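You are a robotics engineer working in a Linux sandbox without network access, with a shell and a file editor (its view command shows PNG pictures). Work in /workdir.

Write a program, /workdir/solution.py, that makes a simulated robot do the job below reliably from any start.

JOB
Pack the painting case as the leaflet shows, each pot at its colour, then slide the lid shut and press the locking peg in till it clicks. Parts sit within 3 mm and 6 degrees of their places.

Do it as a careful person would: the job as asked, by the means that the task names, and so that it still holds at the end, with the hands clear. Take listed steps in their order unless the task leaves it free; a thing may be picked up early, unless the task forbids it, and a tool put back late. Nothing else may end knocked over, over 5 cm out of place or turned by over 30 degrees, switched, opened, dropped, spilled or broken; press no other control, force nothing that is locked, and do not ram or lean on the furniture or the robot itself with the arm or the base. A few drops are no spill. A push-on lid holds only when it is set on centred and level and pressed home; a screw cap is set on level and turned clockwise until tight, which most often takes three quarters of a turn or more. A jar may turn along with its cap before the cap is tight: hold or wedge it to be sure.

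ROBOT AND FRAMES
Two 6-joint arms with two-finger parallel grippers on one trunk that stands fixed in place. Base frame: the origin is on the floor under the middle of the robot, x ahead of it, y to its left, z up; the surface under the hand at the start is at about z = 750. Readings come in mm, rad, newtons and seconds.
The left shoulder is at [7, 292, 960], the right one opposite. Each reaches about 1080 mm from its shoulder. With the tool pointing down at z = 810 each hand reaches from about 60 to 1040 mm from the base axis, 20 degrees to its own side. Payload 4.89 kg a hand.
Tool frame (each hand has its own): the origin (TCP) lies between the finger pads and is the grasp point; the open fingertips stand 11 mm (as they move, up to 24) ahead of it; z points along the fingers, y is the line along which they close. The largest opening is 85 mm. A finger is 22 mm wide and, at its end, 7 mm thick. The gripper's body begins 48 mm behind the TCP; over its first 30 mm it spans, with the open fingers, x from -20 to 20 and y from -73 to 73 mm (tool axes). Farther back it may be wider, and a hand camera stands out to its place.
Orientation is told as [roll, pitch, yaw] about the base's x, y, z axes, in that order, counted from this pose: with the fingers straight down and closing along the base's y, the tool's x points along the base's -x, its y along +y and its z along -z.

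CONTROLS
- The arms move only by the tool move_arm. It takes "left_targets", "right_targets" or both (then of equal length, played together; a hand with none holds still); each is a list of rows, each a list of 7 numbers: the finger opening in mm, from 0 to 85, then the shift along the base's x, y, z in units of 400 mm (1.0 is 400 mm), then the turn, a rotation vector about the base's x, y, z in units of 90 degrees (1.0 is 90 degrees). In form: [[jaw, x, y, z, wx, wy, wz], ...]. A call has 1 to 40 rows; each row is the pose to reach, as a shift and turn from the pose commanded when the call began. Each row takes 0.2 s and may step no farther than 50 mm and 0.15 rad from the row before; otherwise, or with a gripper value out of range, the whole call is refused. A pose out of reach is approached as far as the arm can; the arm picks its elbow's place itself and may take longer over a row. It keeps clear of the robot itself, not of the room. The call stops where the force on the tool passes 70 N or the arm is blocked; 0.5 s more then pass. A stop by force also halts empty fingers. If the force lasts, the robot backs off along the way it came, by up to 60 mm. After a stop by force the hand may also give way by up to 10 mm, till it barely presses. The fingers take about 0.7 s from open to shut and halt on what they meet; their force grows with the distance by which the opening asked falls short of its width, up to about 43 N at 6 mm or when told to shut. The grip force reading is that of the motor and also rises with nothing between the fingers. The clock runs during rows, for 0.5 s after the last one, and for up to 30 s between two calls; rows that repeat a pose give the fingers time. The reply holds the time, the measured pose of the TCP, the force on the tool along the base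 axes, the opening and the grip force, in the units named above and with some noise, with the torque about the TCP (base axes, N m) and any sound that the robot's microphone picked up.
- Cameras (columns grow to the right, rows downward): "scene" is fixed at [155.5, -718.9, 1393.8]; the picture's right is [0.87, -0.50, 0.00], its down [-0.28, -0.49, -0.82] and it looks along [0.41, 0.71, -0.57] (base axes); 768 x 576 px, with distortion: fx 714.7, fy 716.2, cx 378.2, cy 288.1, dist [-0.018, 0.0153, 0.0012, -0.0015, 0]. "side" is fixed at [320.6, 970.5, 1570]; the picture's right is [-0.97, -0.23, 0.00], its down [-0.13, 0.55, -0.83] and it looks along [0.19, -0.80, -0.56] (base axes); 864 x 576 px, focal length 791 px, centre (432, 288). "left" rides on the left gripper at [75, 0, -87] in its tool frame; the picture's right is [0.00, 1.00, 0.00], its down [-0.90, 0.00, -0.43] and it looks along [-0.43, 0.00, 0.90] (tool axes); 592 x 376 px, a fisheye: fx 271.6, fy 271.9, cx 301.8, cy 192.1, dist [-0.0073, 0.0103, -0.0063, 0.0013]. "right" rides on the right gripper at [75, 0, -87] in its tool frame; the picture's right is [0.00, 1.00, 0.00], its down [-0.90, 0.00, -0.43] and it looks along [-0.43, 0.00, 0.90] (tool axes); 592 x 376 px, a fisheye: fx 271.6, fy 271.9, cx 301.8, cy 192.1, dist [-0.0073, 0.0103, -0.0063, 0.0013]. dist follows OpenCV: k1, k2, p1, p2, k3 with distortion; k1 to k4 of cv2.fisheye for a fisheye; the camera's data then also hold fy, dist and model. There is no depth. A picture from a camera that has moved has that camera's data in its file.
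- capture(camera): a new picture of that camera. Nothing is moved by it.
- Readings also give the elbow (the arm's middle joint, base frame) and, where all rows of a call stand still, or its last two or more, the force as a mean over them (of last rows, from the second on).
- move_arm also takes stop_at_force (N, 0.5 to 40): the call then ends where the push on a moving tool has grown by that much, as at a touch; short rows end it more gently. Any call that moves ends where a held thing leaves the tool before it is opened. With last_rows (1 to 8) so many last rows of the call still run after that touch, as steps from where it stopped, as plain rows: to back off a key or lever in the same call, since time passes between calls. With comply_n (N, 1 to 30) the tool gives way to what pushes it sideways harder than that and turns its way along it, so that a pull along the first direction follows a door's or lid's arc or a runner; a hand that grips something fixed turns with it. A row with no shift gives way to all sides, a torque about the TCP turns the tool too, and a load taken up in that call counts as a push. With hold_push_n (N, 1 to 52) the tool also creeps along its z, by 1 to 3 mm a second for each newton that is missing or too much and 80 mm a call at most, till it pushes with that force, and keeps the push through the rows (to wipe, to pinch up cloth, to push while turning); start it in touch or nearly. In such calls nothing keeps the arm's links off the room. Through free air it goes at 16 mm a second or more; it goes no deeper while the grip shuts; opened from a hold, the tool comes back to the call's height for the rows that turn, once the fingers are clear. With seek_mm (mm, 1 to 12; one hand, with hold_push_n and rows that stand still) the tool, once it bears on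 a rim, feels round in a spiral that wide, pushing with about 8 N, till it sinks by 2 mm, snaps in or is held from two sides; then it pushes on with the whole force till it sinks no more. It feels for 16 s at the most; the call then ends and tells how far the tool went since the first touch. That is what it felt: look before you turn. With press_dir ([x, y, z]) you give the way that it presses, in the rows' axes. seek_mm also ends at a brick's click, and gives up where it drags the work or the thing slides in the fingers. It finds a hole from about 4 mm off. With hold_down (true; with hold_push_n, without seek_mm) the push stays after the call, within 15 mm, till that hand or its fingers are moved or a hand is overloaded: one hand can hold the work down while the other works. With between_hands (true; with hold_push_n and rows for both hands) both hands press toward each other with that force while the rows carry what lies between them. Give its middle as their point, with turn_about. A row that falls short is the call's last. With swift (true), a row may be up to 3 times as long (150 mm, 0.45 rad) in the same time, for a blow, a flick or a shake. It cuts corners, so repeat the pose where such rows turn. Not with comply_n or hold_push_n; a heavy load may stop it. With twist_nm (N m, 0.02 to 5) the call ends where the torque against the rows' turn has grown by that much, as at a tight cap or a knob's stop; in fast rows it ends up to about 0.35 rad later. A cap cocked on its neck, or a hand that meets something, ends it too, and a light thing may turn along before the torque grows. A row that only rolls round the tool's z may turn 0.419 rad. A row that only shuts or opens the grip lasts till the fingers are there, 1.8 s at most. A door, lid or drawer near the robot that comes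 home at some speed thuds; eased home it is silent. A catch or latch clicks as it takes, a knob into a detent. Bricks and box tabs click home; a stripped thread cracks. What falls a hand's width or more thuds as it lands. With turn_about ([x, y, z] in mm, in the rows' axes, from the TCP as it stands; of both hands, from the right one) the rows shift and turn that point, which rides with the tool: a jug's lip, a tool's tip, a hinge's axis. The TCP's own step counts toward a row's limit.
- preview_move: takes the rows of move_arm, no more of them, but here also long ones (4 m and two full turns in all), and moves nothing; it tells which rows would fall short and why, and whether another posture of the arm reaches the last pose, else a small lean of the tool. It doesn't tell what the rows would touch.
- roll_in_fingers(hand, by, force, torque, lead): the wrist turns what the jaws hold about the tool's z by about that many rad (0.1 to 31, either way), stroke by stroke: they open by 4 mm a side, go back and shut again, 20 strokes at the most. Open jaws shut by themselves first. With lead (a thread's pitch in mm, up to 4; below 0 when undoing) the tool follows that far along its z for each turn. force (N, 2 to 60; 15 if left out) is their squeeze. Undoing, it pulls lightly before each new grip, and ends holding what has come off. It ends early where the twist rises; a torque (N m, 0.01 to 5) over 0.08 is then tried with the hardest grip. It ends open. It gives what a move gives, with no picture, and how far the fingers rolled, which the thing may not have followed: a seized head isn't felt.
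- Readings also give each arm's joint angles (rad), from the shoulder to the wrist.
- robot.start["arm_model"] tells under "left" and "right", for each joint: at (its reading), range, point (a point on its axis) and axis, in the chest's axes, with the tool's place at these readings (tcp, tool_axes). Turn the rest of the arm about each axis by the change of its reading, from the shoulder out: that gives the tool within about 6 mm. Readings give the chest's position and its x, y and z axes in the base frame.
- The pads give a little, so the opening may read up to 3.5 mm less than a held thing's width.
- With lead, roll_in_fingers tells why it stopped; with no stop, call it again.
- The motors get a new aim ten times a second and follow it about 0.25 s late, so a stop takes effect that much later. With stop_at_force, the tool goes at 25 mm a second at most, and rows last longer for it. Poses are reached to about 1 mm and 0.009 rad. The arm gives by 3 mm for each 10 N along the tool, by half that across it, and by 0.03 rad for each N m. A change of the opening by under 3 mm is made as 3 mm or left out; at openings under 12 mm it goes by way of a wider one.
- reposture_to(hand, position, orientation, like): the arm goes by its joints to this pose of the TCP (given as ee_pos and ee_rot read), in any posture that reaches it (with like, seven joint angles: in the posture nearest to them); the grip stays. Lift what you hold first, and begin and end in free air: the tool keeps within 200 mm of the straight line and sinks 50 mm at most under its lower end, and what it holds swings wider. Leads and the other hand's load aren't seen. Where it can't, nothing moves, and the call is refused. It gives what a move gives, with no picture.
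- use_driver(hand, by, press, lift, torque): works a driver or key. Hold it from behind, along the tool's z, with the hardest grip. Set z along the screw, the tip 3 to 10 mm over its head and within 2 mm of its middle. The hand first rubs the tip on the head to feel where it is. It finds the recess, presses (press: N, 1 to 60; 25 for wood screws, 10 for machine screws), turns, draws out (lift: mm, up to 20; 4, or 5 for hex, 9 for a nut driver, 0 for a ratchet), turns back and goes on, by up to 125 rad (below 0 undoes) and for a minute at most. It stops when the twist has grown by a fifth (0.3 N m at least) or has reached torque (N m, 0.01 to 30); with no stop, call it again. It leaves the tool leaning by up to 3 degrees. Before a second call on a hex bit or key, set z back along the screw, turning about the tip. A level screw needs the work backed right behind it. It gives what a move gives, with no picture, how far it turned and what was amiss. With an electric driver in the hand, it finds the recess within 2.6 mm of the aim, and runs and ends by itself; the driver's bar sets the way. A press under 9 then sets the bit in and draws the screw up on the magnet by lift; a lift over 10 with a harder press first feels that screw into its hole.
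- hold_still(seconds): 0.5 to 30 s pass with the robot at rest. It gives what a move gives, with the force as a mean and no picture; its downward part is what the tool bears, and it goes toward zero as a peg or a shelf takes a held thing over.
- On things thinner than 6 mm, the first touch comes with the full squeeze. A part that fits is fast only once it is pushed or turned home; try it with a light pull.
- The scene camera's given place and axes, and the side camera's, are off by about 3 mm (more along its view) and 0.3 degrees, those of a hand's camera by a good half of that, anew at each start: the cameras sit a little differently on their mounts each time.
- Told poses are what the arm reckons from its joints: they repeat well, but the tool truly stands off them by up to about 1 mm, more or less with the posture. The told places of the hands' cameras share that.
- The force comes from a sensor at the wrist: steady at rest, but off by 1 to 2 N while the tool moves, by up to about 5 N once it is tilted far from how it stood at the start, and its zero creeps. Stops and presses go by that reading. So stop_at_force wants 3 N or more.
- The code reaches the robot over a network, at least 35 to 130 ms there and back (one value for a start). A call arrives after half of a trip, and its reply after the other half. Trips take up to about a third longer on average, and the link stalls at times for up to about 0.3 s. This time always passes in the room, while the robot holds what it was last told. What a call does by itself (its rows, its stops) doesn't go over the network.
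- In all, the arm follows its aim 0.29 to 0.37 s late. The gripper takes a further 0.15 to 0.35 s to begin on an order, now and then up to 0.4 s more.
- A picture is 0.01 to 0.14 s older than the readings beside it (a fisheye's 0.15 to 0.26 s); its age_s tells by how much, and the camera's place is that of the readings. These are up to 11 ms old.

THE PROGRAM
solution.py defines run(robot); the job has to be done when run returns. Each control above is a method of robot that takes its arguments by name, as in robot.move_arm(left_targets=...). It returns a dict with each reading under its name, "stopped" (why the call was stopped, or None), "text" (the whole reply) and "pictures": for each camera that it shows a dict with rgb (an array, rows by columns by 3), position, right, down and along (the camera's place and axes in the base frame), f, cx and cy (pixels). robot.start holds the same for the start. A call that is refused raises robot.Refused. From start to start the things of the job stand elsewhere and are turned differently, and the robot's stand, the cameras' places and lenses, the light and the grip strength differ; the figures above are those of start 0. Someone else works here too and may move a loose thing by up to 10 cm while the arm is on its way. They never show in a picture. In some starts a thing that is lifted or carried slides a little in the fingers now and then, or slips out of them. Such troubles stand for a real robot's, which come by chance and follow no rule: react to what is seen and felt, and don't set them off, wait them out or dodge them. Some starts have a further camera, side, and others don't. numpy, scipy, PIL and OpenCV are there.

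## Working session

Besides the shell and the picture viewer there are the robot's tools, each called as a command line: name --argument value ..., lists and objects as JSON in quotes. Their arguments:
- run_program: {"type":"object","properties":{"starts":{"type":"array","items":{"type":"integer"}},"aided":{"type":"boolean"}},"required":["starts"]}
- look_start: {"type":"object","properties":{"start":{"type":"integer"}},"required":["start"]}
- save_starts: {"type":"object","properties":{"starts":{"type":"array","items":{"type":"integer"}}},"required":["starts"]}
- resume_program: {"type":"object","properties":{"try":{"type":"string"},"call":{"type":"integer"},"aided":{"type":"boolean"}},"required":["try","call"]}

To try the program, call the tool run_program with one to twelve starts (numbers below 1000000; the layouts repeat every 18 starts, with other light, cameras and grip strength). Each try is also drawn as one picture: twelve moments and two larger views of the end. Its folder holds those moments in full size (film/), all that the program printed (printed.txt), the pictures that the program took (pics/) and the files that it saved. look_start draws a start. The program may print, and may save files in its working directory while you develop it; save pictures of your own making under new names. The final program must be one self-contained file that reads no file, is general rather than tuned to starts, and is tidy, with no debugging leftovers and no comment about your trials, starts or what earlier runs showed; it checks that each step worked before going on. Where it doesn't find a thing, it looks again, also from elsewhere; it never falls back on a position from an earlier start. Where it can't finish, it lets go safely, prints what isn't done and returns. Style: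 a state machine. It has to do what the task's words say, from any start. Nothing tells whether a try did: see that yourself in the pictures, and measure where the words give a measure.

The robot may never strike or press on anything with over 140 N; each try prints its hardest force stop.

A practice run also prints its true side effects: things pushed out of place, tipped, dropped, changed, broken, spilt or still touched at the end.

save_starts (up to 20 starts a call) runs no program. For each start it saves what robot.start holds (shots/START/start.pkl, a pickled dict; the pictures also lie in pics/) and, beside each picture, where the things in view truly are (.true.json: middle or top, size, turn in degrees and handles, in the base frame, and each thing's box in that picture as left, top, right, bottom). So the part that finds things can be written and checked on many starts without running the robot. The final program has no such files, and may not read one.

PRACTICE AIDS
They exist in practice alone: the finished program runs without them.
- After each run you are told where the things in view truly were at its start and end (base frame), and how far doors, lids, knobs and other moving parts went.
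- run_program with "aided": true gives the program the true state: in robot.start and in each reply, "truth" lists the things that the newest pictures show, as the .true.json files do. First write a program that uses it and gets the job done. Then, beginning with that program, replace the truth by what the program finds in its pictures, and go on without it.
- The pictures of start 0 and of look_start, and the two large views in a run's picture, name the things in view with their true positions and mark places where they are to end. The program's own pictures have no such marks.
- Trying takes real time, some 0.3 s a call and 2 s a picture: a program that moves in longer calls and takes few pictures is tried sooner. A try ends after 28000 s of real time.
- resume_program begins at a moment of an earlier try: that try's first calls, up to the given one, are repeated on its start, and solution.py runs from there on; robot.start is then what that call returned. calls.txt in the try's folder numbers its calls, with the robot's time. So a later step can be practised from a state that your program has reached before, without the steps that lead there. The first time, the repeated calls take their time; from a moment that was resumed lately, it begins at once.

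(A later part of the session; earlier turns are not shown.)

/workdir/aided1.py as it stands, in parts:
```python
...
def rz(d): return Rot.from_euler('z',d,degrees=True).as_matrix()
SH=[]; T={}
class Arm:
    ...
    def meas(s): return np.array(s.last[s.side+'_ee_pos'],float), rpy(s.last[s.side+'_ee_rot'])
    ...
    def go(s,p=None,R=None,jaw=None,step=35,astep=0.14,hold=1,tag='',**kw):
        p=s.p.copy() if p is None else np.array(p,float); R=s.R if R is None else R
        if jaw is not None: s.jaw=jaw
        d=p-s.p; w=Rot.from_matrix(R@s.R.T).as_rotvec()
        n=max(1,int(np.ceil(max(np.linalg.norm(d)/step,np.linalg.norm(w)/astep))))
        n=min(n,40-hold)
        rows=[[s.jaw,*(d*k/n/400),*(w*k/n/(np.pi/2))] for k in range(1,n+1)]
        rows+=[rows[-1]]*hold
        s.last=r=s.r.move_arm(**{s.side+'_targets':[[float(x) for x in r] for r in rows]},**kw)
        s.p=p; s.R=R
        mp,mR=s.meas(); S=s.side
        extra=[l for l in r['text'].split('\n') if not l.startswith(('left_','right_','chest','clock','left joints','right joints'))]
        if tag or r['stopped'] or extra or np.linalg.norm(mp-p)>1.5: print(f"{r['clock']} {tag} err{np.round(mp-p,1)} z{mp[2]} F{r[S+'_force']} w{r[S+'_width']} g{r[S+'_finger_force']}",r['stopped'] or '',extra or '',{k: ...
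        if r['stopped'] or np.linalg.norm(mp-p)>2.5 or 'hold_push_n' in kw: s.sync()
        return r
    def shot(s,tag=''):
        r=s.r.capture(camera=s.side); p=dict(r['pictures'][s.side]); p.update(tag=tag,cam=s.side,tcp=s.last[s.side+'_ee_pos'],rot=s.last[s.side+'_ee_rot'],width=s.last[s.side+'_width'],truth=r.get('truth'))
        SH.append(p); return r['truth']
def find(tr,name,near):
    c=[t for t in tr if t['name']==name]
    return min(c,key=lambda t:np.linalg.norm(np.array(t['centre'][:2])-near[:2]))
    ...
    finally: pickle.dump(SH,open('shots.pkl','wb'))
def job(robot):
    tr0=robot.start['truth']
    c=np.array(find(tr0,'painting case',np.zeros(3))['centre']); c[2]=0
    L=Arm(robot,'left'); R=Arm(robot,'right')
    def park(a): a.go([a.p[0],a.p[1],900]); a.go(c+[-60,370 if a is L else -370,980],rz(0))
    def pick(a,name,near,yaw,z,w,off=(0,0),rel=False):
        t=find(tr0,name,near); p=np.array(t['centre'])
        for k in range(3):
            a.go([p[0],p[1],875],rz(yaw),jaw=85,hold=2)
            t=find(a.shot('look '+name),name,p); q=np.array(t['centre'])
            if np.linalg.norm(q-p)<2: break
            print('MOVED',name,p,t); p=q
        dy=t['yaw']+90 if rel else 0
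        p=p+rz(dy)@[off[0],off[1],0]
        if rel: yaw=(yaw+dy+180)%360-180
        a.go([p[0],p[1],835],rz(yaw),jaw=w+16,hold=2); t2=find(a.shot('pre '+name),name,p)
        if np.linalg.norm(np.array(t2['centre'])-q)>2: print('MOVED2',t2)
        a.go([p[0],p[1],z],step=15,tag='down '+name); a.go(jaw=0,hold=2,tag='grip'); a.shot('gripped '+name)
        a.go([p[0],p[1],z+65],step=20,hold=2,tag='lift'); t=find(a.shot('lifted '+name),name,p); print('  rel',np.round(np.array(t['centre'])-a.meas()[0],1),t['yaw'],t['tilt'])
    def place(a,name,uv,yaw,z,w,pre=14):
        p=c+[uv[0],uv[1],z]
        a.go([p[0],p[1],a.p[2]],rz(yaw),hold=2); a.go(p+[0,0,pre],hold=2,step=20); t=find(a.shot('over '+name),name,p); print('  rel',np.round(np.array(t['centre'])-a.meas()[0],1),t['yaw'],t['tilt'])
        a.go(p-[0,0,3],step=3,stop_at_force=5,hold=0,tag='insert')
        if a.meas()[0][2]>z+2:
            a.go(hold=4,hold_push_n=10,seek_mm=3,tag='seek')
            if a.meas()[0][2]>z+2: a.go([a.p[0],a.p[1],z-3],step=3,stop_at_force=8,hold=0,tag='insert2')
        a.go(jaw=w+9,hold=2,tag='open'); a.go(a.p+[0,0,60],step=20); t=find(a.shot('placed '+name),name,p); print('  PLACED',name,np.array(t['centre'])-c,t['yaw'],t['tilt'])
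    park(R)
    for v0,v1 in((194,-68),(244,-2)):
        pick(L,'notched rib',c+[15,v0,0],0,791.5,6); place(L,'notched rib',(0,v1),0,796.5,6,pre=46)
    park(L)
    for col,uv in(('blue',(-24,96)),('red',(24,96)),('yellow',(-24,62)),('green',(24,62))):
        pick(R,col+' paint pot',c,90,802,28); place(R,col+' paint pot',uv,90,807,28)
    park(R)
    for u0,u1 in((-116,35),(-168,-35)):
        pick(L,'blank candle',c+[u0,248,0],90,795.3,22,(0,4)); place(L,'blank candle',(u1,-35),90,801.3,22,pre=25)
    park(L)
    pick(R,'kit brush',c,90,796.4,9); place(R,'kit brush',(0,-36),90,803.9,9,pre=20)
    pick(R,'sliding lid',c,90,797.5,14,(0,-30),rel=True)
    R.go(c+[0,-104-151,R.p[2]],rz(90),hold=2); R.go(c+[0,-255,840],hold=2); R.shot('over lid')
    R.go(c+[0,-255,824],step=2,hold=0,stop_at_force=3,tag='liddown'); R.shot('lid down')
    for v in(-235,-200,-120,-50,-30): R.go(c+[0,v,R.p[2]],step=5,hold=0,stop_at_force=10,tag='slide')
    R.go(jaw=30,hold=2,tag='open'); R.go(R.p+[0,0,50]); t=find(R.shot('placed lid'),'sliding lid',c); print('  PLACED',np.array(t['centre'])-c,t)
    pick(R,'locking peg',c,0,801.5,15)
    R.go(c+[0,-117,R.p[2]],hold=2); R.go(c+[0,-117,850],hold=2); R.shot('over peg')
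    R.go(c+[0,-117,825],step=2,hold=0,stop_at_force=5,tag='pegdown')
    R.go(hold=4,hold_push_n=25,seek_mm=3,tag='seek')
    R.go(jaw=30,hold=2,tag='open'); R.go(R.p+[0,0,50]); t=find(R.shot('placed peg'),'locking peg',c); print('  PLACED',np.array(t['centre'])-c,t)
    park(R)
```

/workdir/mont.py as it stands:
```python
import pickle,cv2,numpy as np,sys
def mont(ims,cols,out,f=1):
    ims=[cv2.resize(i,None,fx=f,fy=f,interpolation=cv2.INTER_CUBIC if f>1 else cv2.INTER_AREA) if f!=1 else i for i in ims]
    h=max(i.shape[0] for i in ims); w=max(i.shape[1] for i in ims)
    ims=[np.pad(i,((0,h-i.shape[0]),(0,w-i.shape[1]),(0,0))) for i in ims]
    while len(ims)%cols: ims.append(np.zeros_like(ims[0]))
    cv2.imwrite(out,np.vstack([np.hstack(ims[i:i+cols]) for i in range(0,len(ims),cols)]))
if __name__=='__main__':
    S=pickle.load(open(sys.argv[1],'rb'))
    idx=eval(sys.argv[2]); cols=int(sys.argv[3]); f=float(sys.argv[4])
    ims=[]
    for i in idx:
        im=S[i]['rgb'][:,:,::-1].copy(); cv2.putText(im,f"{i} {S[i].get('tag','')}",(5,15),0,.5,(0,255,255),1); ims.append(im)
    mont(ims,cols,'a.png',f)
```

```bash
cd /workdir; cat $(ls -d runs/* | tail -1)/printed.txt
```

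```text
10.4 down notched rib err[-0.1 -0.1  0.3] z791.8 F[-0.2, 0.2, 0.7] w22.3 g0.1   
12.1 grip err[-0.1 -0.1  0.2] z791.7 F[0.0, 0.0, 0.5] w5.9 g32.5   
14.2 lift err[-0.2 -0.1 -0.4] z856.1 F[0.0, -0.5, -0.3] w5.9 g32.0   
  rel [  0.2   0.1 -20.1] -90.0 0
  rel [  0.   -0.4 -19.3] -90.0 0
22.8 insert err[0.4 0.5 2.9] z796.4 F[0.6, 0.2, 0.9] w5.9 g32.4 stopped in row 17 (left hand): the force on the tool changed by as much as was asked; the commanded pose now lies on the row's line, as far along as the tool got ["stopped in row 17 (left hand): the force on the tool changed by as much as was asked; the commanded pose now lies on the row's line, as far along as the tool got"] {'stopped in row 17 (left hand)': "the force on the tool changed by as much as was asked; the commanded pose now lies on the row's line, as far along as the tool got"}
24.3 open err[0.1 0.  0. ] z796.4 F[0.2, 0.3, 0.4] w14.9 g0.1   
  PLACED notched rib [  0. -68. 777.] -90.0 0
32.9 down notched rib err[-0.5 -0.6  0. ] z791.5 F[0.2, 0.3, 1.0] w21.7 g0.0   
34.8 grip err[-0.5 -0.5 -0.1] z791.4 F[0.4, 0.6, 0.8] w5.9 g32.2   
36.7 lift err[-0.6 -0.4 -0.4] z856.1 F[0.3, -0.1, -0.2] w0.0 g26.8 stopped in row 6 (left hand): the held thing left the tool; the commanded pose is now the measured one ['stopped in row 6 (left hand): the held thing left the tool; the commanded pose is now the measured one'] {'stopped in row 6 (left hand)': 'the held thing left the tool; the commanded pose is now the measured one'}
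  rel [  0.6   5.4 -86.1] 83.0 90
  rel [ -0.1 -65.8 -65.3] -90.0 0
45.2 insert err[ 0.  -0.5  0.1] z793.6 F[0.3, -0.2, 0.5] w0.0 g26.9   
46.9 open err[ 0.  -0.5  0.1] z793.6 F[0.4, -0.1, 0.7] w14.9 g0.0   
  PLACED notched rib [  0. -68. 777.] -90.0 0
60.7 down blue paint pot err[0.5 0.1 0. ] z802.0 F[-0.1, 0.1, 0.3] w43.7 g0.1   
62.7 grip err[0.5 0.  0.1] z802.1 F[0.1, 0.2, 0.4] w27.3 g32.7   
64.7 lift err[-0.1  0.3  0.1] z867.1 F[0.2, 0.3, -0.7] w27.3 g33.3   
  rel [  0.1  -0.3 -27.1] 175.0 0
  rel [  0.2  -0.5 -27.8] 175.0 0
72.4 insert err[0.1 0.6 3. ] z807.0 F[0.3, -0.2, 0.8] w27.3 g33.1 stopped in row 6 (right hand): the force on the tool changed by as much as was asked; the commanded pose now lies on the row's line, as far along as the tool got ["stopped in row 6 (right hand): the force on the tool changed by as much as was asked; the commanded pose now lies on the row's line, as far along as the tool got"] {'stopped in row 6 (right hand)': "the force on the tool changed by as much as was asked; the commanded pose now lies on the row's line, as far along as the tool got"}
74.1 open err[0. 0. 0.] z807.0 F[0.1, -0.1, 0.1] w36.9 g0.1   
  PLACED blue paint pot [-23.  97. 779.] 175.0 0
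82.8 down red paint pot err[ 0.2 -0.4 -0.5] z801.5 F[0.2, 0.1, -0.2] w44.0 g0.1   
84.5 grip err[ 0.1 -0.3 -0.5] z801.5 F[0.0, -0.3, 0.3] w27.3 g33.1   
86.6 lift err[-0.2 -0.2 -0.5] z866.5 F[0.0, 0.1, -0.2] w27.3 g32.4   
  rel [  0.2   0.2 -27.5] -174.0 0
  rel [  0.5   0.2 -27. ] -174.0 0
94.3 insert err[-0.4 -0.3  2.4] z806.4 F[0.4, 0.3, 0.4] w27.3 g32.4 stopped in row 6 (right hand): the force on the tool changed by as much as was asked; the commanded pose now lies on the row's line, as far along as the tool got ["stopped in row 6 (right hand): the force on the tool changed by as much as was asked; the commanded pose now lies on the row's line, as far along as the tool got"] {'stopped in row 6 (right hand)': "the force on the tool changed by as much as was asked; the commanded pose now lies on the row's line, as far along as the tool got"}
96.1 open err[-0.1  0.   0.1] z806.5 F[0.1, 0.3, 0.1] w36.9 g0.1   
  PLACED red paint pot [ 24.  96. 779.] -174.0 0
104.3 down yellow paint pot err[ 0.1 -0.1 -0.2] z801.8 F[0.3, 0.3, 0.2] w44.3 g0.1   
106.3 grip err[ 0.1 -0.1  0.1] z802.1 F[0.4, 0.3, 0.9] w27.6 g33.1   
108.3 lift err[ 0.1 -0.1  0.2] z867.2 F[0.3, 0.2, -0.7] w27.6 g32.4   
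  rel [  0.9   0.1 -27.2] -134.0 0
  rel [  0.5   0.5 -27.9] -134.0 1
115.0 insert err[ 0.4 -0.3  9.8] z813.8 F[-0.2, 0.2, 0.7] w27.6 g32.7 stopped in row 5 (right hand): the force on the tool changed by as much as was asked; the commanded pose now lies on the row's line, as far along as the tool got ["stopped in row 5 (right hand): the force on the tool changed by as much as was asked; the commanded pose now lies on the row's line, as far along as the tool got"] {'stopped in row 5 (right hand)': "the force on the tool changed by as much as was asked; the commanded pose now lies on the row's line, as far along as the tool got"}
123.3 seek err[-3.7  0.5 -6.6] z807.2 F[-0.2, 0.7, 0.7] w27.6 g32.8 stopped in row 5 (right hand): it sank and bears again, or is held from two sides; the commanded pose is now the measured one ['the right tool went since the first touch: [-3.7, 0.5, 0.3]', 'stopped in row 5 (right hand): it sank and bears again, or is held from two sides; the commanded pose is now the measured one'] {'the right tool went since the first touch': [-3.7, 0.5, 0.3], 'stopped in row 5 (right hand)': 'it sank and bears again, or is held from two sides; the commanded pose is now the measured one'}
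125.0 open err[ 0.2 -0.2  0. ] z807.2 F[0.4, 0.4, -0.1] w36.9 g0.1   
  PLACED yellow paint pot [-26.  62. 779.] -133.0 0
133.2 down green paint pot err[0.3 0.  0.4] z802.4 F[0.5, 0.2, 0.0] w44.3 g0.1   
134.9 grip err[0.4 0.  0.1] z802.1 F[-0.2, 0.3, 2.1] w27.6 g32.7   
137.0 lift err[ 0.2 -0.3  0. ] z867.0 F[0.3, 0.3, -0.9] w27.6 g32.7   
  rel [ -0.2   0.3 -28. ] -109.0 0
  rel [  1.    0.3 -27.8] -109.0 0
143.0 insert err[ 0.5 -0.2 11. ] z815.0 F[0.5, 0.0, 0.9] w27.6 g33.1 stopped in row 5 (right hand): the force on the tool changed by as much as was asked; the commanded pose now lies on the row's line, as far along as the tool got ["stopped in row 5 (right hand): the force on the tool changed by as much as was asked; the commanded pose now lies on the row's line, as far along as the tool got"] {'stopped in row 5 (right hand)': "the force on the tool changed by as much as was asked; the commanded pose now lies on the row's line, as far along as the tool got"}
147.4 seek err[-1.4 -0.5 -7.8] z807.2 F[0.3, 0.3, 1.4] w27.6 g33.1 stopped in row 5 (right hand): it sank and bears again, or is held from two sides; the commanded pose is now the measured one ['the right tool went since the first touch: [-1.7, -0.6, -7.9]', 'stopped in row 5 (right hand): it sank and bears again, or is held from two sides; the commanded pose is now the measured one'] {'the right tool went since the first touch': [-1.7, -0.6, -7.9], 'stopped in row 5 (right hand)': 'it sank and bears again, or is held from two sides; the commanded pose is now the measured one'}
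149.4 open err[0. 0. 0.] z807.2 F[0.4, 0.4, 0.4] w36.9 g0.0   
  PLACED green paint pot [ 22.  62. 779.] -108.0 0
162.6 down blank candle err[ 0.1 -0.1 -0.1] z795.2 F[-0.2, 0.1, 0.7] w38.4 g0.0   
164.3 grip err[ 0.1 -0.1 -0.1] z795.2 F[-0.1, -0.1, 0.8] w21.7 g32.6   
166.4 lift err[ 0.2  0.  -0.4] z859.9 F[-0.1, -0.3, 0.3] w21.7 g32.3   
  rel [ -0.2  -4.  -16.9] 0.0 90
  rel [  0.4  -3.7 -17.2] 0.0 90
172.7 insert err[ 0.5 -0.5 22.7] z821.0 F[0.0, -0.3, 0.4] w21.7 g32.9 stopped in row 4 (left hand): the force on the tool changed by as much as was asked; the commanded pose now lies on the row's line, as far along as the tool got ["stopped in row 4 (left hand): the force on the tool changed by as much as was asked; the commanded pose now lies on the row's line, as far along as the tool got"] {'stopped in row 4 (left hand)': "the force on the tool changed by as much as was asked; the commanded pose now lies on the row's line, as far along as the tool got"}
184.4 seek err[ -0.3   5.7 -24.5] z796.5 F[0.2, -0.9, 1.7] w21.7 g32.8 stopped in row 5 (left hand): it sank and bears again, or is held from two sides; the commanded pose is now the measured one ['the left tool went since the first touch: [-0.2, 5.9, -3.8]', 'stopped in row 5 (left hand): it sank and bears again, or is held from two sides; the commanded pose is now the measured one'] {'the left tool went since the first touch': [-0.2, 5.9, -3.8], 'stopped in row 5 (left hand)': 'it sank and bears again, or is held from two sides; the commanded pose is now the measured one'}
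186.2 open err[-2.1  0.  -0.2] z796.3 F[-5.7, 0.5, 1.6] w30.4 g0.0   
  PLACED blank candle [ 36. -33. 781.] -21.0 85
194.9 down blank candle err[ 0.2 -0.2 -0.4] z794.9 F[-0.1, -0.1, 1.0] w38.4 g0.0   
196.8 grip err[ 0.5 -0.2 -0.2] z795.1 F[1.0, -0.1, 1.6] w21.7 g33.5   
198.9 lift err[-0.2 -0.3  0. ] z860.3 F[-0.1, -0.1, 0.2] w21.7 g32.5   
  rel [  0.2  -4.7 -17.3] 0.0 90
  rel [  0.3  -5.6 -16.6] -1.0 90
206.7 insert err[ 0.1 -0.4  1.7] z800.0 F[0.7, 0.4, 1.7] w21.7 g32.7 stopped in row 10 (left hand): the force on the tool changed by as much as was asked; the commanded pose now lies on the row's line, as far along as the tool got ["stopped in row 10 (left hand): the force on the tool changed by as much as was asked; the commanded pose now lies on the row's line, as far along as the tool got"] {'stopped in row 10 (left hand)': "the force on the tool changed by as much as was asked; the commanded pose now lies on the row's line, as far along as the tool got"}
208.2 open err[2.3 0.2 0.4] z800.4 F[7.1, -0.7, 0.3] w30.1 g0.0   
  PLACED blank candle [-37. -40. 781.] -28.0 84
222.3 down kit brush err[-0.6  0.2 -0.2] z796.2 F[0.2, -0.1, -0.3] w24.8 g0.0   
224.2 grip err[-0.7  0.2 -0.2] z796.2 F[0.0, 0.0, -0.2] w8.7 g33.1   
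226.3 lift err[-0.2  0.1  0.1] z861.5 F[-0.1, 0.1, -0.8] w8.7 g32.9   
  rel [  0.2  -1.1 -18.5] 180.0 90
  rel [  0.5  -1.1 -18.9] 180.0 90
232.6 insert err[-0.6  0.2  8.8] z809.7 F[0.1, 0.3, -0.5] w8.7 g32.7 stopped in row 7 (right hand): the force on the tool changed by as much as was asked; the commanded pose now lies on the row's line, as far along as the tool got ["stopped in row 7 (right hand): the force on the tool changed by as much as was asked; the commanded pose now lies on the row's line, as far along as the tool got"] {'stopped in row 7 (right hand)': "the force on the tool changed by as much as was asked; the commanded pose now lies on the row's line, as far along as the tool got"}
235.7 seek err[  0.2   0.3 -12.7] z797.0 F[-0.2, 0.0, 1.7] w8.7 g33.0 stopped in row 5 (right hand): it sank and bears again, or is held from two sides; the commanded pose is now the measured one ['the right tool went since the first touch: [0.3, 0.2, -5.5]', 'stopped in row 5 (right hand): it sank and bears again, or is held from two sides; the commanded pose is now the measured one'] {'the right tool went since the first touch': [0.3, 0.2, -5.5], 'stopped in row 5 (right hand)': 'it sank and bears again, or is held from two sides; the commanded pose is now the measured one'}
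237.4 open err[0.  0.  0.1] z797.1 F[0.1, -0.4, 0.2] w18.3 g0.0   
  PLACED kit brush [  0. -37. 780.] -147.0 80
244.5 down sliding lid err[ 0.3 -0.3 -0.5] z797.0 F[0.0, 0.1, -0.2] w30.1 g0.1   
246.2 grip err[ 0.3 -0.3 -0.3] z797.2 F[0.3, 0.6, 0.3] w13.9 g32.6   
248.3 lift err[ 0.1  0.  -0.2] z862.3 F[0.2, 0.6, -1.6] w13.9 g32.7   
  rel [  0.9  30.  -20.3] -90.0 0
255.0 liddown err[0.7 0.2 2.5] z826.5 F[0.1, 0.0, -1.3] w13.9 g32.5 stopped in row 8 (right hand): the force on the tool changed by as much as was asked; the commanded pose now lies on the row's line, as far along as the tool got ["stopped in row 8 (right hand): the force on the tool changed by as much as was asked; the commanded pose now lies on the row's line, as far along as the tool got"] {'stopped in row 8 (right hand)': "the force on the tool changed by as much as was asked; the commanded pose now lies on the row's line, as far along as the tool got"}
256.7 slide err[-0.6  0.1  0. ] z826.5 F[-0.1, -0.4, -0.9] w13.9 g33.0   
257.9 slide err[ -0.4 -32.6  -0.1] z826.4 F[0.0, 0.6, -1.0] w13.9 g33.0 stopped in row 3 (right hand): the force on the tool changed by as much as was asked; the commanded pose now lies on the row's line, as far along as the tool got ["stopped in row 3 (right hand): the force on the tool changed by as much as was asked; the commanded pose now lies on the row's line, as far along as the tool got"] {'stopped in row 3 (right hand)': "the force on the tool changed by as much as was asked; the commanded pose now lies on the row's line, as far along as the tool got"}
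259.2 slide err[ 1.000e-01 -1.091e+02  4.000e-01] z826.8 F[0.2, 0.8, -0.8] w13.9 g32.6 stopped in row 3 (right hand): the force on the tool changed by as much as was asked; the commanded pose now lies on the row's line, as far along as the tool got ["stopped in row 3 (right hand): the force on the tool changed by as much as was asked; the commanded pose now lies on the row's line, as far along as the tool got"] {'stopped in row 3 (right hand)': "the force on the tool changed by as much as was asked; the commanded pose now lies on the row's line, as far along as the tool got"}
260.5 slide err[  -0.2 -174.9   -0.2] z826.6 F[0.4, 0.3, -0.9] w13.9 g32.7 stopped in row 4 (right hand): the force on the tool changed by as much as was asked; the commanded pose now lies on the row's line, as far along as the tool got ["stopped in row 4 (right hand): the force on the tool changed by as much as was asked; the commanded pose now lies on the row's line, as far along as the tool got"] {'stopped in row 4 (right hand)': "the force on the tool changed by as much as was asked; the commanded pose now lies on the row's line, as far along as the tool got"}
263.0 slide err[  -0.5 -163.1   -0.6] z826.0 F[0.0, -0.1, -1.2] w13.9 g32.2 stopped in row 9 (right hand): the force on the tool changed by as much as was asked; the commanded pose now lies on the row's line, as far along as the tool got ["stopped in row 9 (right hand): the force on the tool changed by as much as was asked; the commanded pose now lies on the row's line, as far along as the tool got"] {'stopped in row 9 (right hand)': "the force on the tool changed by as much as was asked; the commanded pose now lies on the row's line, as far along as the tool got"}
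264.7 open err[-0.2 -0.5  0.7] z826.7 F[0.1, 0.1, -0.5] w30.1 g0.2   
  PLACED [  -1. -165.  796.] {'name': 'sliding lid', 'centre': [614.0, -184.0, 796.0], 'size': [242.0, 125.0, 20.0], 'yaw': -90.0, 'tilt': 12, 'foot_top_z': [759.0, 834.0]}
MOVED locking peg [ 423. -212.  775.] {'name': 'locking peg', 'centre': [424.0, -170.0, 775.0], 'size': [15.0, 15.0, 32.0], 'yaw': -151.0, 'tilt': 0, 'foot_top_z': [759.0, 791.0]}
274.6 down locking peg err[-0.1  0.   0.5] z802.0 F[0.1, 0.1, -0.2] w31.3 g0.0   
276.6 grip err[-0.1  0.   0.6] z802.1 F[0.2, 0.4, 0.2] w14.9 g32.7   
278.6 lift err[-0.4 -0.1  0.8] z867.3 F[0.1, 0.3, -0.3] w0.0 g25.7 stopped in row 6 (right hand): the held thing left the tool; the commanded pose is now the measured one ['stopped in row 6 (right hand): the held thing left the tool; the commanded pose is now the measured one'] {'stopped in row 6 (right hand)': 'the held thing left the tool; the commanded pose is now the measured one'}
  rel [  0.4   0.1 -92.3] -148.0 0
285.8 pegdown err[0.4 0.3 0.2] z825.2 F[0.6, 0.0, 0.0] w0.0 g25.0   
303.3 seek err[-3.2 -2.8 -6.6] z818.4 F[1.0, -6.1, 8.9] w0.0 g25.5  ['the right tool went since the first touch: [-4.0, -3.2, -2.7]'] {'the right tool went since the first touch': [-4.0, -3.2, -2.7]}
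306.1 open err[ 0.2 -0.4  1.4] z819.8 F[0.4, -0.7, 3.2] w30.4 g0.1   
307.4  err[-1.3  1.9 -3.3] z865.1 F[0.3, 0.0, -0.3] w30.1 g0.1   
  PLACED [-191. -151.  775.] {'name': 'locking peg', 'centre': [424.0, -170.0, 775.0], 'size': [15.0, 15.0, 32.0], 'yaw': -148.0, 'tilt': 0, 'foot_top_z': [759.0, 791.0]}
```

```bash
cd /workdir && python3 -c "
import pickle,cv2
from mont import mont
S=pickle.load(open('runs/005_start5/shots.pkl','rb'))
print([(i,s['tag'][:4]+s['tag'].split()[1][:4]) for i,s in enumerate(S)])
"; python3 mont.py runs/005_start5/shots.pkl "[1,3,4,9,15,28,39,40,51,57,59,64]" 3 1.0
```

```text
[(0, 'looknotc'), (1, 'pre notc'), (2, 'gripnotc'), (3, 'liftnotc'), (4, 'overnotc'), (5, 'placnotc'), (6, 'looknotc'), (7, 'pre notc'), (8, 'gripnotc'), (9, 'liftnotc'), (10, 'overnotc'), (11, 'placnotc'), (12, 'lookblue'), (13, 'pre blue'), (14, 'gripblue'), (15, 'liftblue'), (16, 'overblue'), (17, 'placblue'), (18, 'lookred'), (19, 'pre red'), (20, 'gripred'), (21, 'liftred'), (22, 'overred'), (23, 'placred'), (24, 'lookyell'), (25, 'pre yell'), (26, 'gripyell'), (27, 'liftyell'), (28, 'overyell'), (29, 'placyell'), (30, 'lookgree'), (31, 'pre gree'), (32, 'gripgree'), (33, 'liftgree'), (34, 'overgree'), (35, 'placgree'), (36, 'lookblan'), (37, 'pre blan'), (38, 'gripblan'), (39, 'liftblan'), (40, 'overblan'), (41, 'placblan'), (42, 'lookblan'), (43, 'pre blan'), (44, 'gripblan'), (45, 'liftblan'), (46, 'overblan'), (47, 'placblan'), (48, 'lookkit'), (49, 'pre kit'), (50, 'gripkit'), (51, 'liftkit'), (52, 'overkit'), (53, 'plackit'), (54, 'lookslid'), (55, 'pre slid'), (56, 'gripslid'), (57, 'liftslid'), (58, 'overlid'), (59, 'lid down'), (60, 'placlid'), (61, 'looklock'), (62, 'looklock'), (63, 'pre lock'), (64, 'griplock'), (65, 'liftlock'), (66, 'overpeg'), (67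, 'placpeg')]
```

View /workdir/a.png

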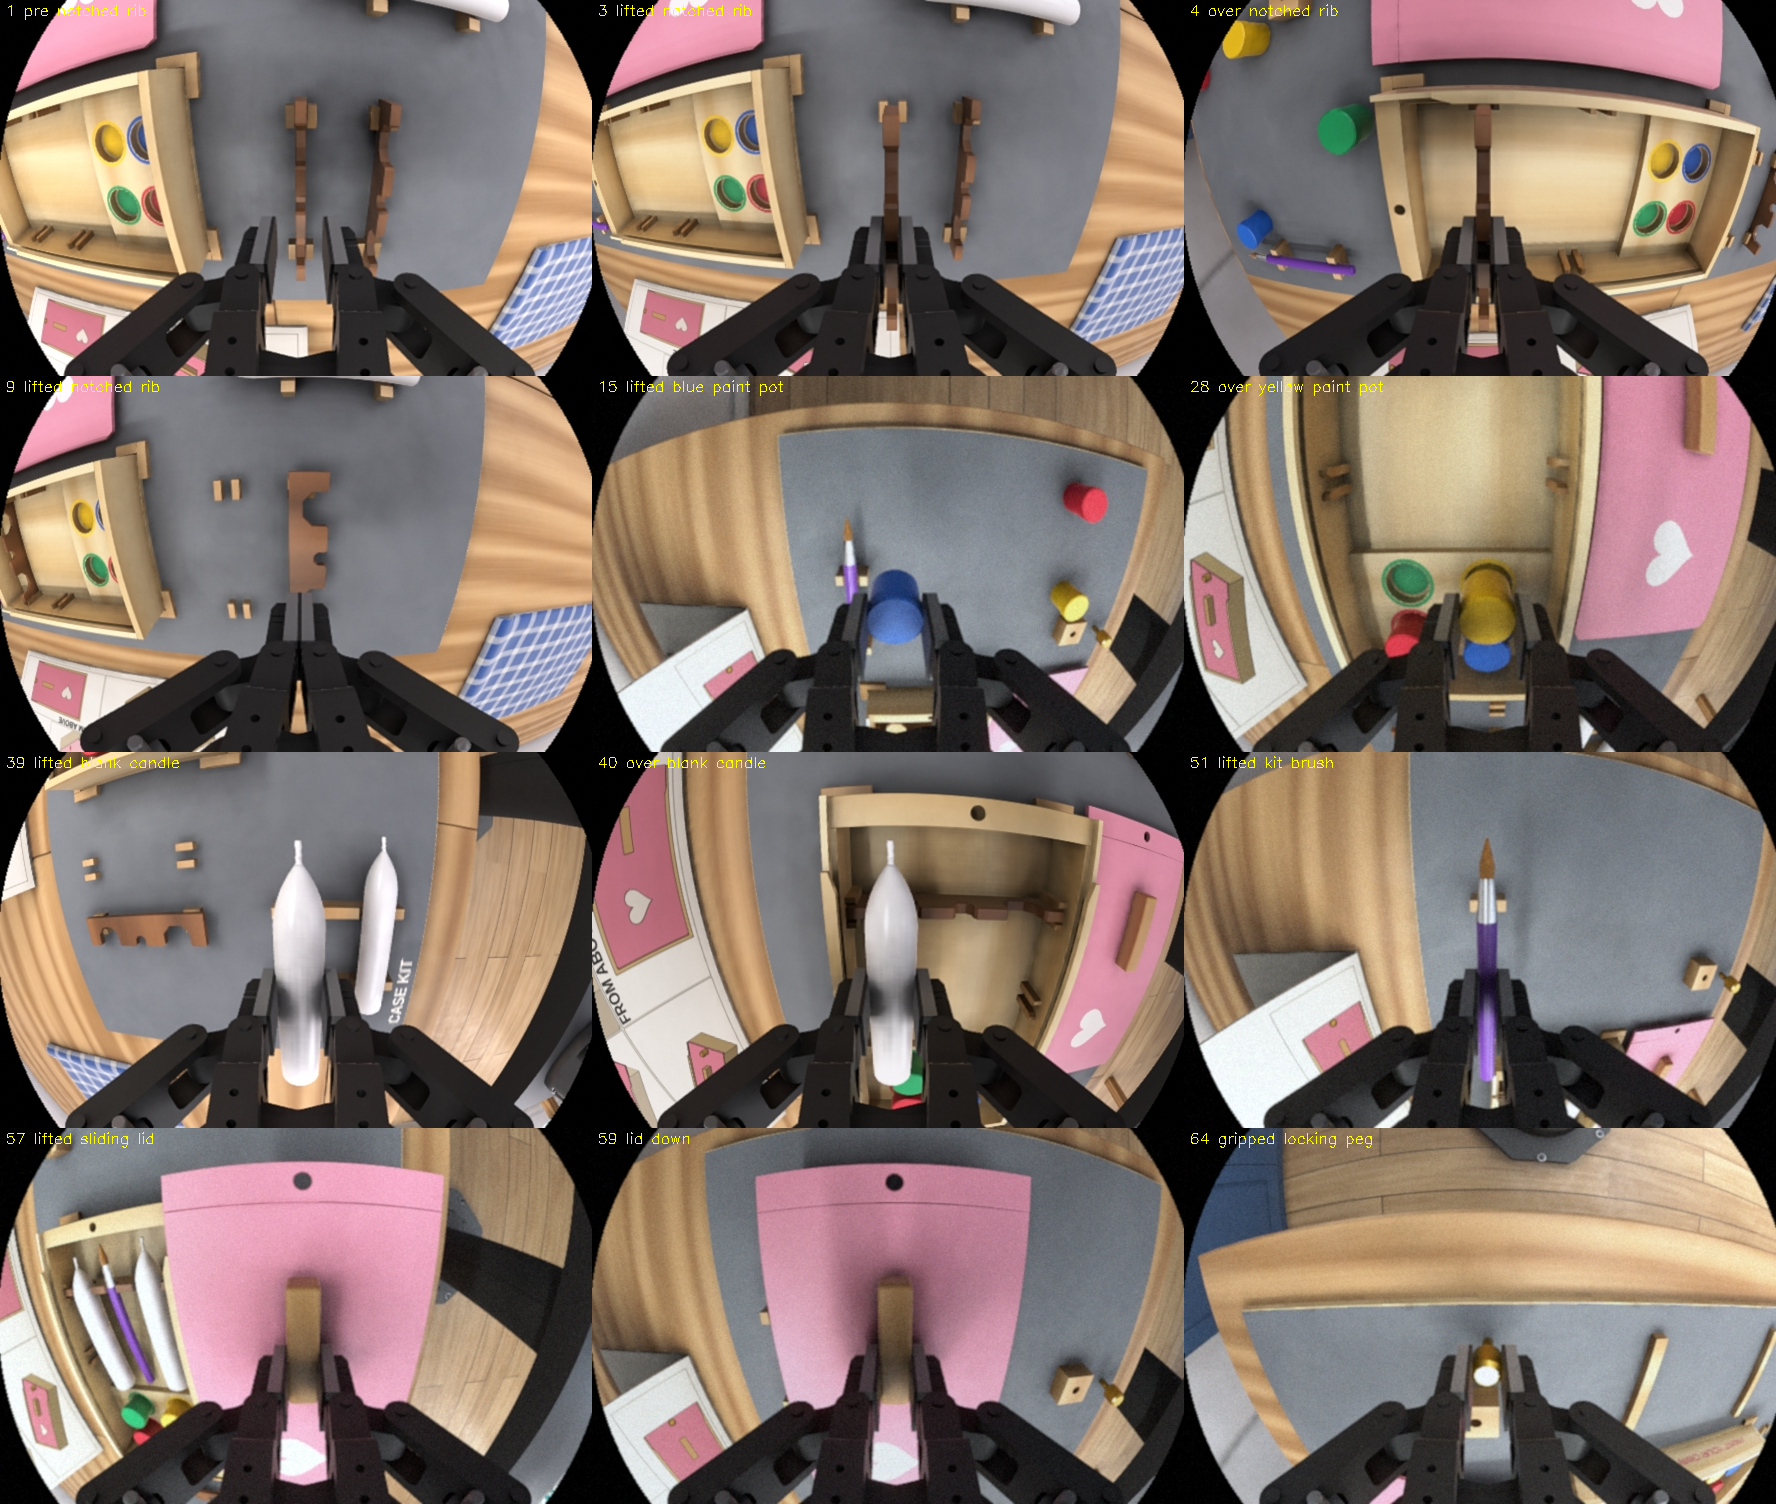

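```bash
cd /workdir && python3 - <<'E'
s=open('aided1.py').read()
head=s[:s.index('def job(robot):')]
head=head.replace("""        extra=[l for l in r['text'].split('\\n') if not l.startswith(('left_','right_','chest','clock','left joints','right joints'))]
""","""        extra=[l[:70] for l in r['text'].split('\\n') if not l.startswith(('left_','right_','chest','clock','left joints','right joints','stopped'))]
""")
i=head.index("        if tag or r['stopped']"); j=head.index("        if r['stopped'] or np.linalg")
head=head[:i]+"""        if tag or extra or (r['stopped'] and 'changed by' not in r['stopped']): print(f"{r['clock']} {tag} z{mp[2]} F{r[S+'_force']} w{r[S+'_width']} g{r[S+'_finger_force']}",(r['stopped'] or '')[11:60],extra or '')
"""+head[j:]
head=head.replace("def shot(s,tag=''):","def shot(s,tag=''):\n        print('#',len(SH),tag)")
body='''
def job(robot):
    tr0=robot.start['truth']
    c=np.array(find(tr0,'painting case',np.zeros(3))['centre']); c[2]=0
    L=Arm(robot,'left'); R=Arm(robot,'right')
    def park(a): a.go([a.p[0],a.p[1],max(a.p[2],900)],hold=0,step=49); a.go(c+[-60,370 if a is L else -370,980],rz(0),hold=0,step=49)
    def rel(a,name,tag):
        t=find(a.last['truth'],name,a.p); return f"{tag}{np.round(np.array(t['centre'])-a.meas()[0],1)} {t['yaw']} {t['tilt']} "
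    def lost(a,name):
        if a.last[a.side+'_width']>3: return False
        a.go([a.p[0],a.p[1],880],jaw=85,hold=2); p=a.p.copy(); t=find(a.shot('dropped '+name),name,a.p); print('  DROPPED',name,np.array(t['centre'])-c,t['yaw'],t['tilt'],'hand',np.round(p-c))
        for y in(90,0): a.go([t['centre'][0],t['centre'][1],850],rz(y),hold=2); a.shot('dropped '+name)
        return True
    def job1(a,name,near,yaw,z,w,uv,z1,pre,off=(0,0),rl=False):
        t=find(tr0,name,near); p=np.array(t['centre']); y0=yaw
        for k in range(3):
            a.go([p[0],p[1],850],rz(yaw),jaw=85,hold=2,step=49)
            t=find(a.shot('look '+name),name,p); q=np.array(t['centre'])
            if np.linalg.norm(q-p)<2: break
            print('MOVED',name,p-c,q-c,t['yaw'],t['tilt']); p=q
        dy=t['yaw']+90 if rl else 0
        p=p+rz(dy)@[off[0],off[1],0]
        if rl: yaw=(yaw+dy+180)%360-180
        a.go([p[0],p[1],835],rz(yaw),jaw=w+16,hold=0)
        a.go([p[0],p[1],z],step=15,hold=0); a.go(jaw=0,hold=0); o=name+' '+rel(a,name,'grip')
        if a.last[a.side+'_width']<3: print('MISSED',o); a.go(a.p+[0,0,60],jaw=40); return
        a.go([p[0],p[1],852],step=10,hold=0); o+=rel(a,name,'lift')
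        if lost(a,name): print(o); return
        p=c+[uv[0],uv[1],z1]
        a.go([p[0],p[1],a.p[2]],rz(y0),hold=0,step=25); o+=rel(a,name,'carry')
        if lost(a,name): print(o); return
        a.go(p+[0,0,pre],hold=2,step=20); a.shot('over '+name); o+=rel(a,name,'over'); print(o)
        if lost(a,name): return
        cc=np.array(find(a.last['truth'],'painting case',c)['centre']); cc[2]=0
        if rl:
            a.go(cc+[0,uv[1],z1-6],step=2,hold=0,stop_at_force=3,tag='liddown')
            for v in(-225,-120,-30):
                a.go(cc+[0,v,a.p[2]],step=5,hold=0,stop_at_force=6,tag='slide')
                if a.last['stopped']: break
        else:
          for dx,dy in((0,0),(-.8,0),(.8,0),(0,.8),(0,-.8)):
            p=cc+[uv[0]+dx,uv[1]+dy,z1]
            if dx or dy: a.go(a.p+[dx,dy,1.5],hold=0)
            a.go([p[0],p[1],z1-3],step=3,stop_at_force=4,hold=0,tag='insert')
            if a.meas()[0][2]<z1+(3 if 'peg' not in name else 8): break
          if 'peg' in name: a.go(a.p-[0,0,14],step=1,hold=0,stop_at_force=30,tag='press')
        a.go(jaw=w+9,hold=0); a.go([a.p[0],a.p[1],850],step=20,hold=0); a.go(jaw=85,hold=1); t=find(a.shot('placed '+name),name,p); print('  PLACED',name,np.array(t['centre'])-c,t['yaw'],t['tilt'],'case',cc-c)
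    def calib(a):
        for y,d in((0,(0,0)),(90,(0,60)),(-90,(0,-40))):
            a.go(c+[d[0],d[1],860],rz(y),hold=2,step=49); a.shot('calib')
    park(R); calib(L)
    for v0,v1 in((194,-68),(244,-2)):
        job1(L,'notched rib',c+[15,v0,0],0,791.5,6,(0,v1),796.5,46)
    park(L); calib(R); R.go(c+[-40,-230,960],rz(0),hold=2); R.shot('survey')
    for col,uv in(('blue',(-24,96)),('red',(24,96)),('yellow',(-24,62)),('green',(24,62))):
        job1(R,col+' paint pot',c,90,802,28,uv,807,14)
    park(R)
    for u0,u1 in((-116,35),(-168,-35)):
        job1(L,'blank candle',c+[u0,248,0],90,795.3,22,(u1,-35),801.3,25,(0,4))
    park(L)
    job1(R,'kit brush',c,90,796.4,9,(0,-36),803.9,20)
    job1(R,'sliding lid',c,90,797.5,14,(0,-255),828.5,12,(0,-30),rl=True)
    job1(R,'locking peg',c,0,801.5,15,(0,-117),828.5,22)
'''
open('aided2.py','w').write(head+body)
E
cp aided2.py solution.py
```

```text
(no output)
```

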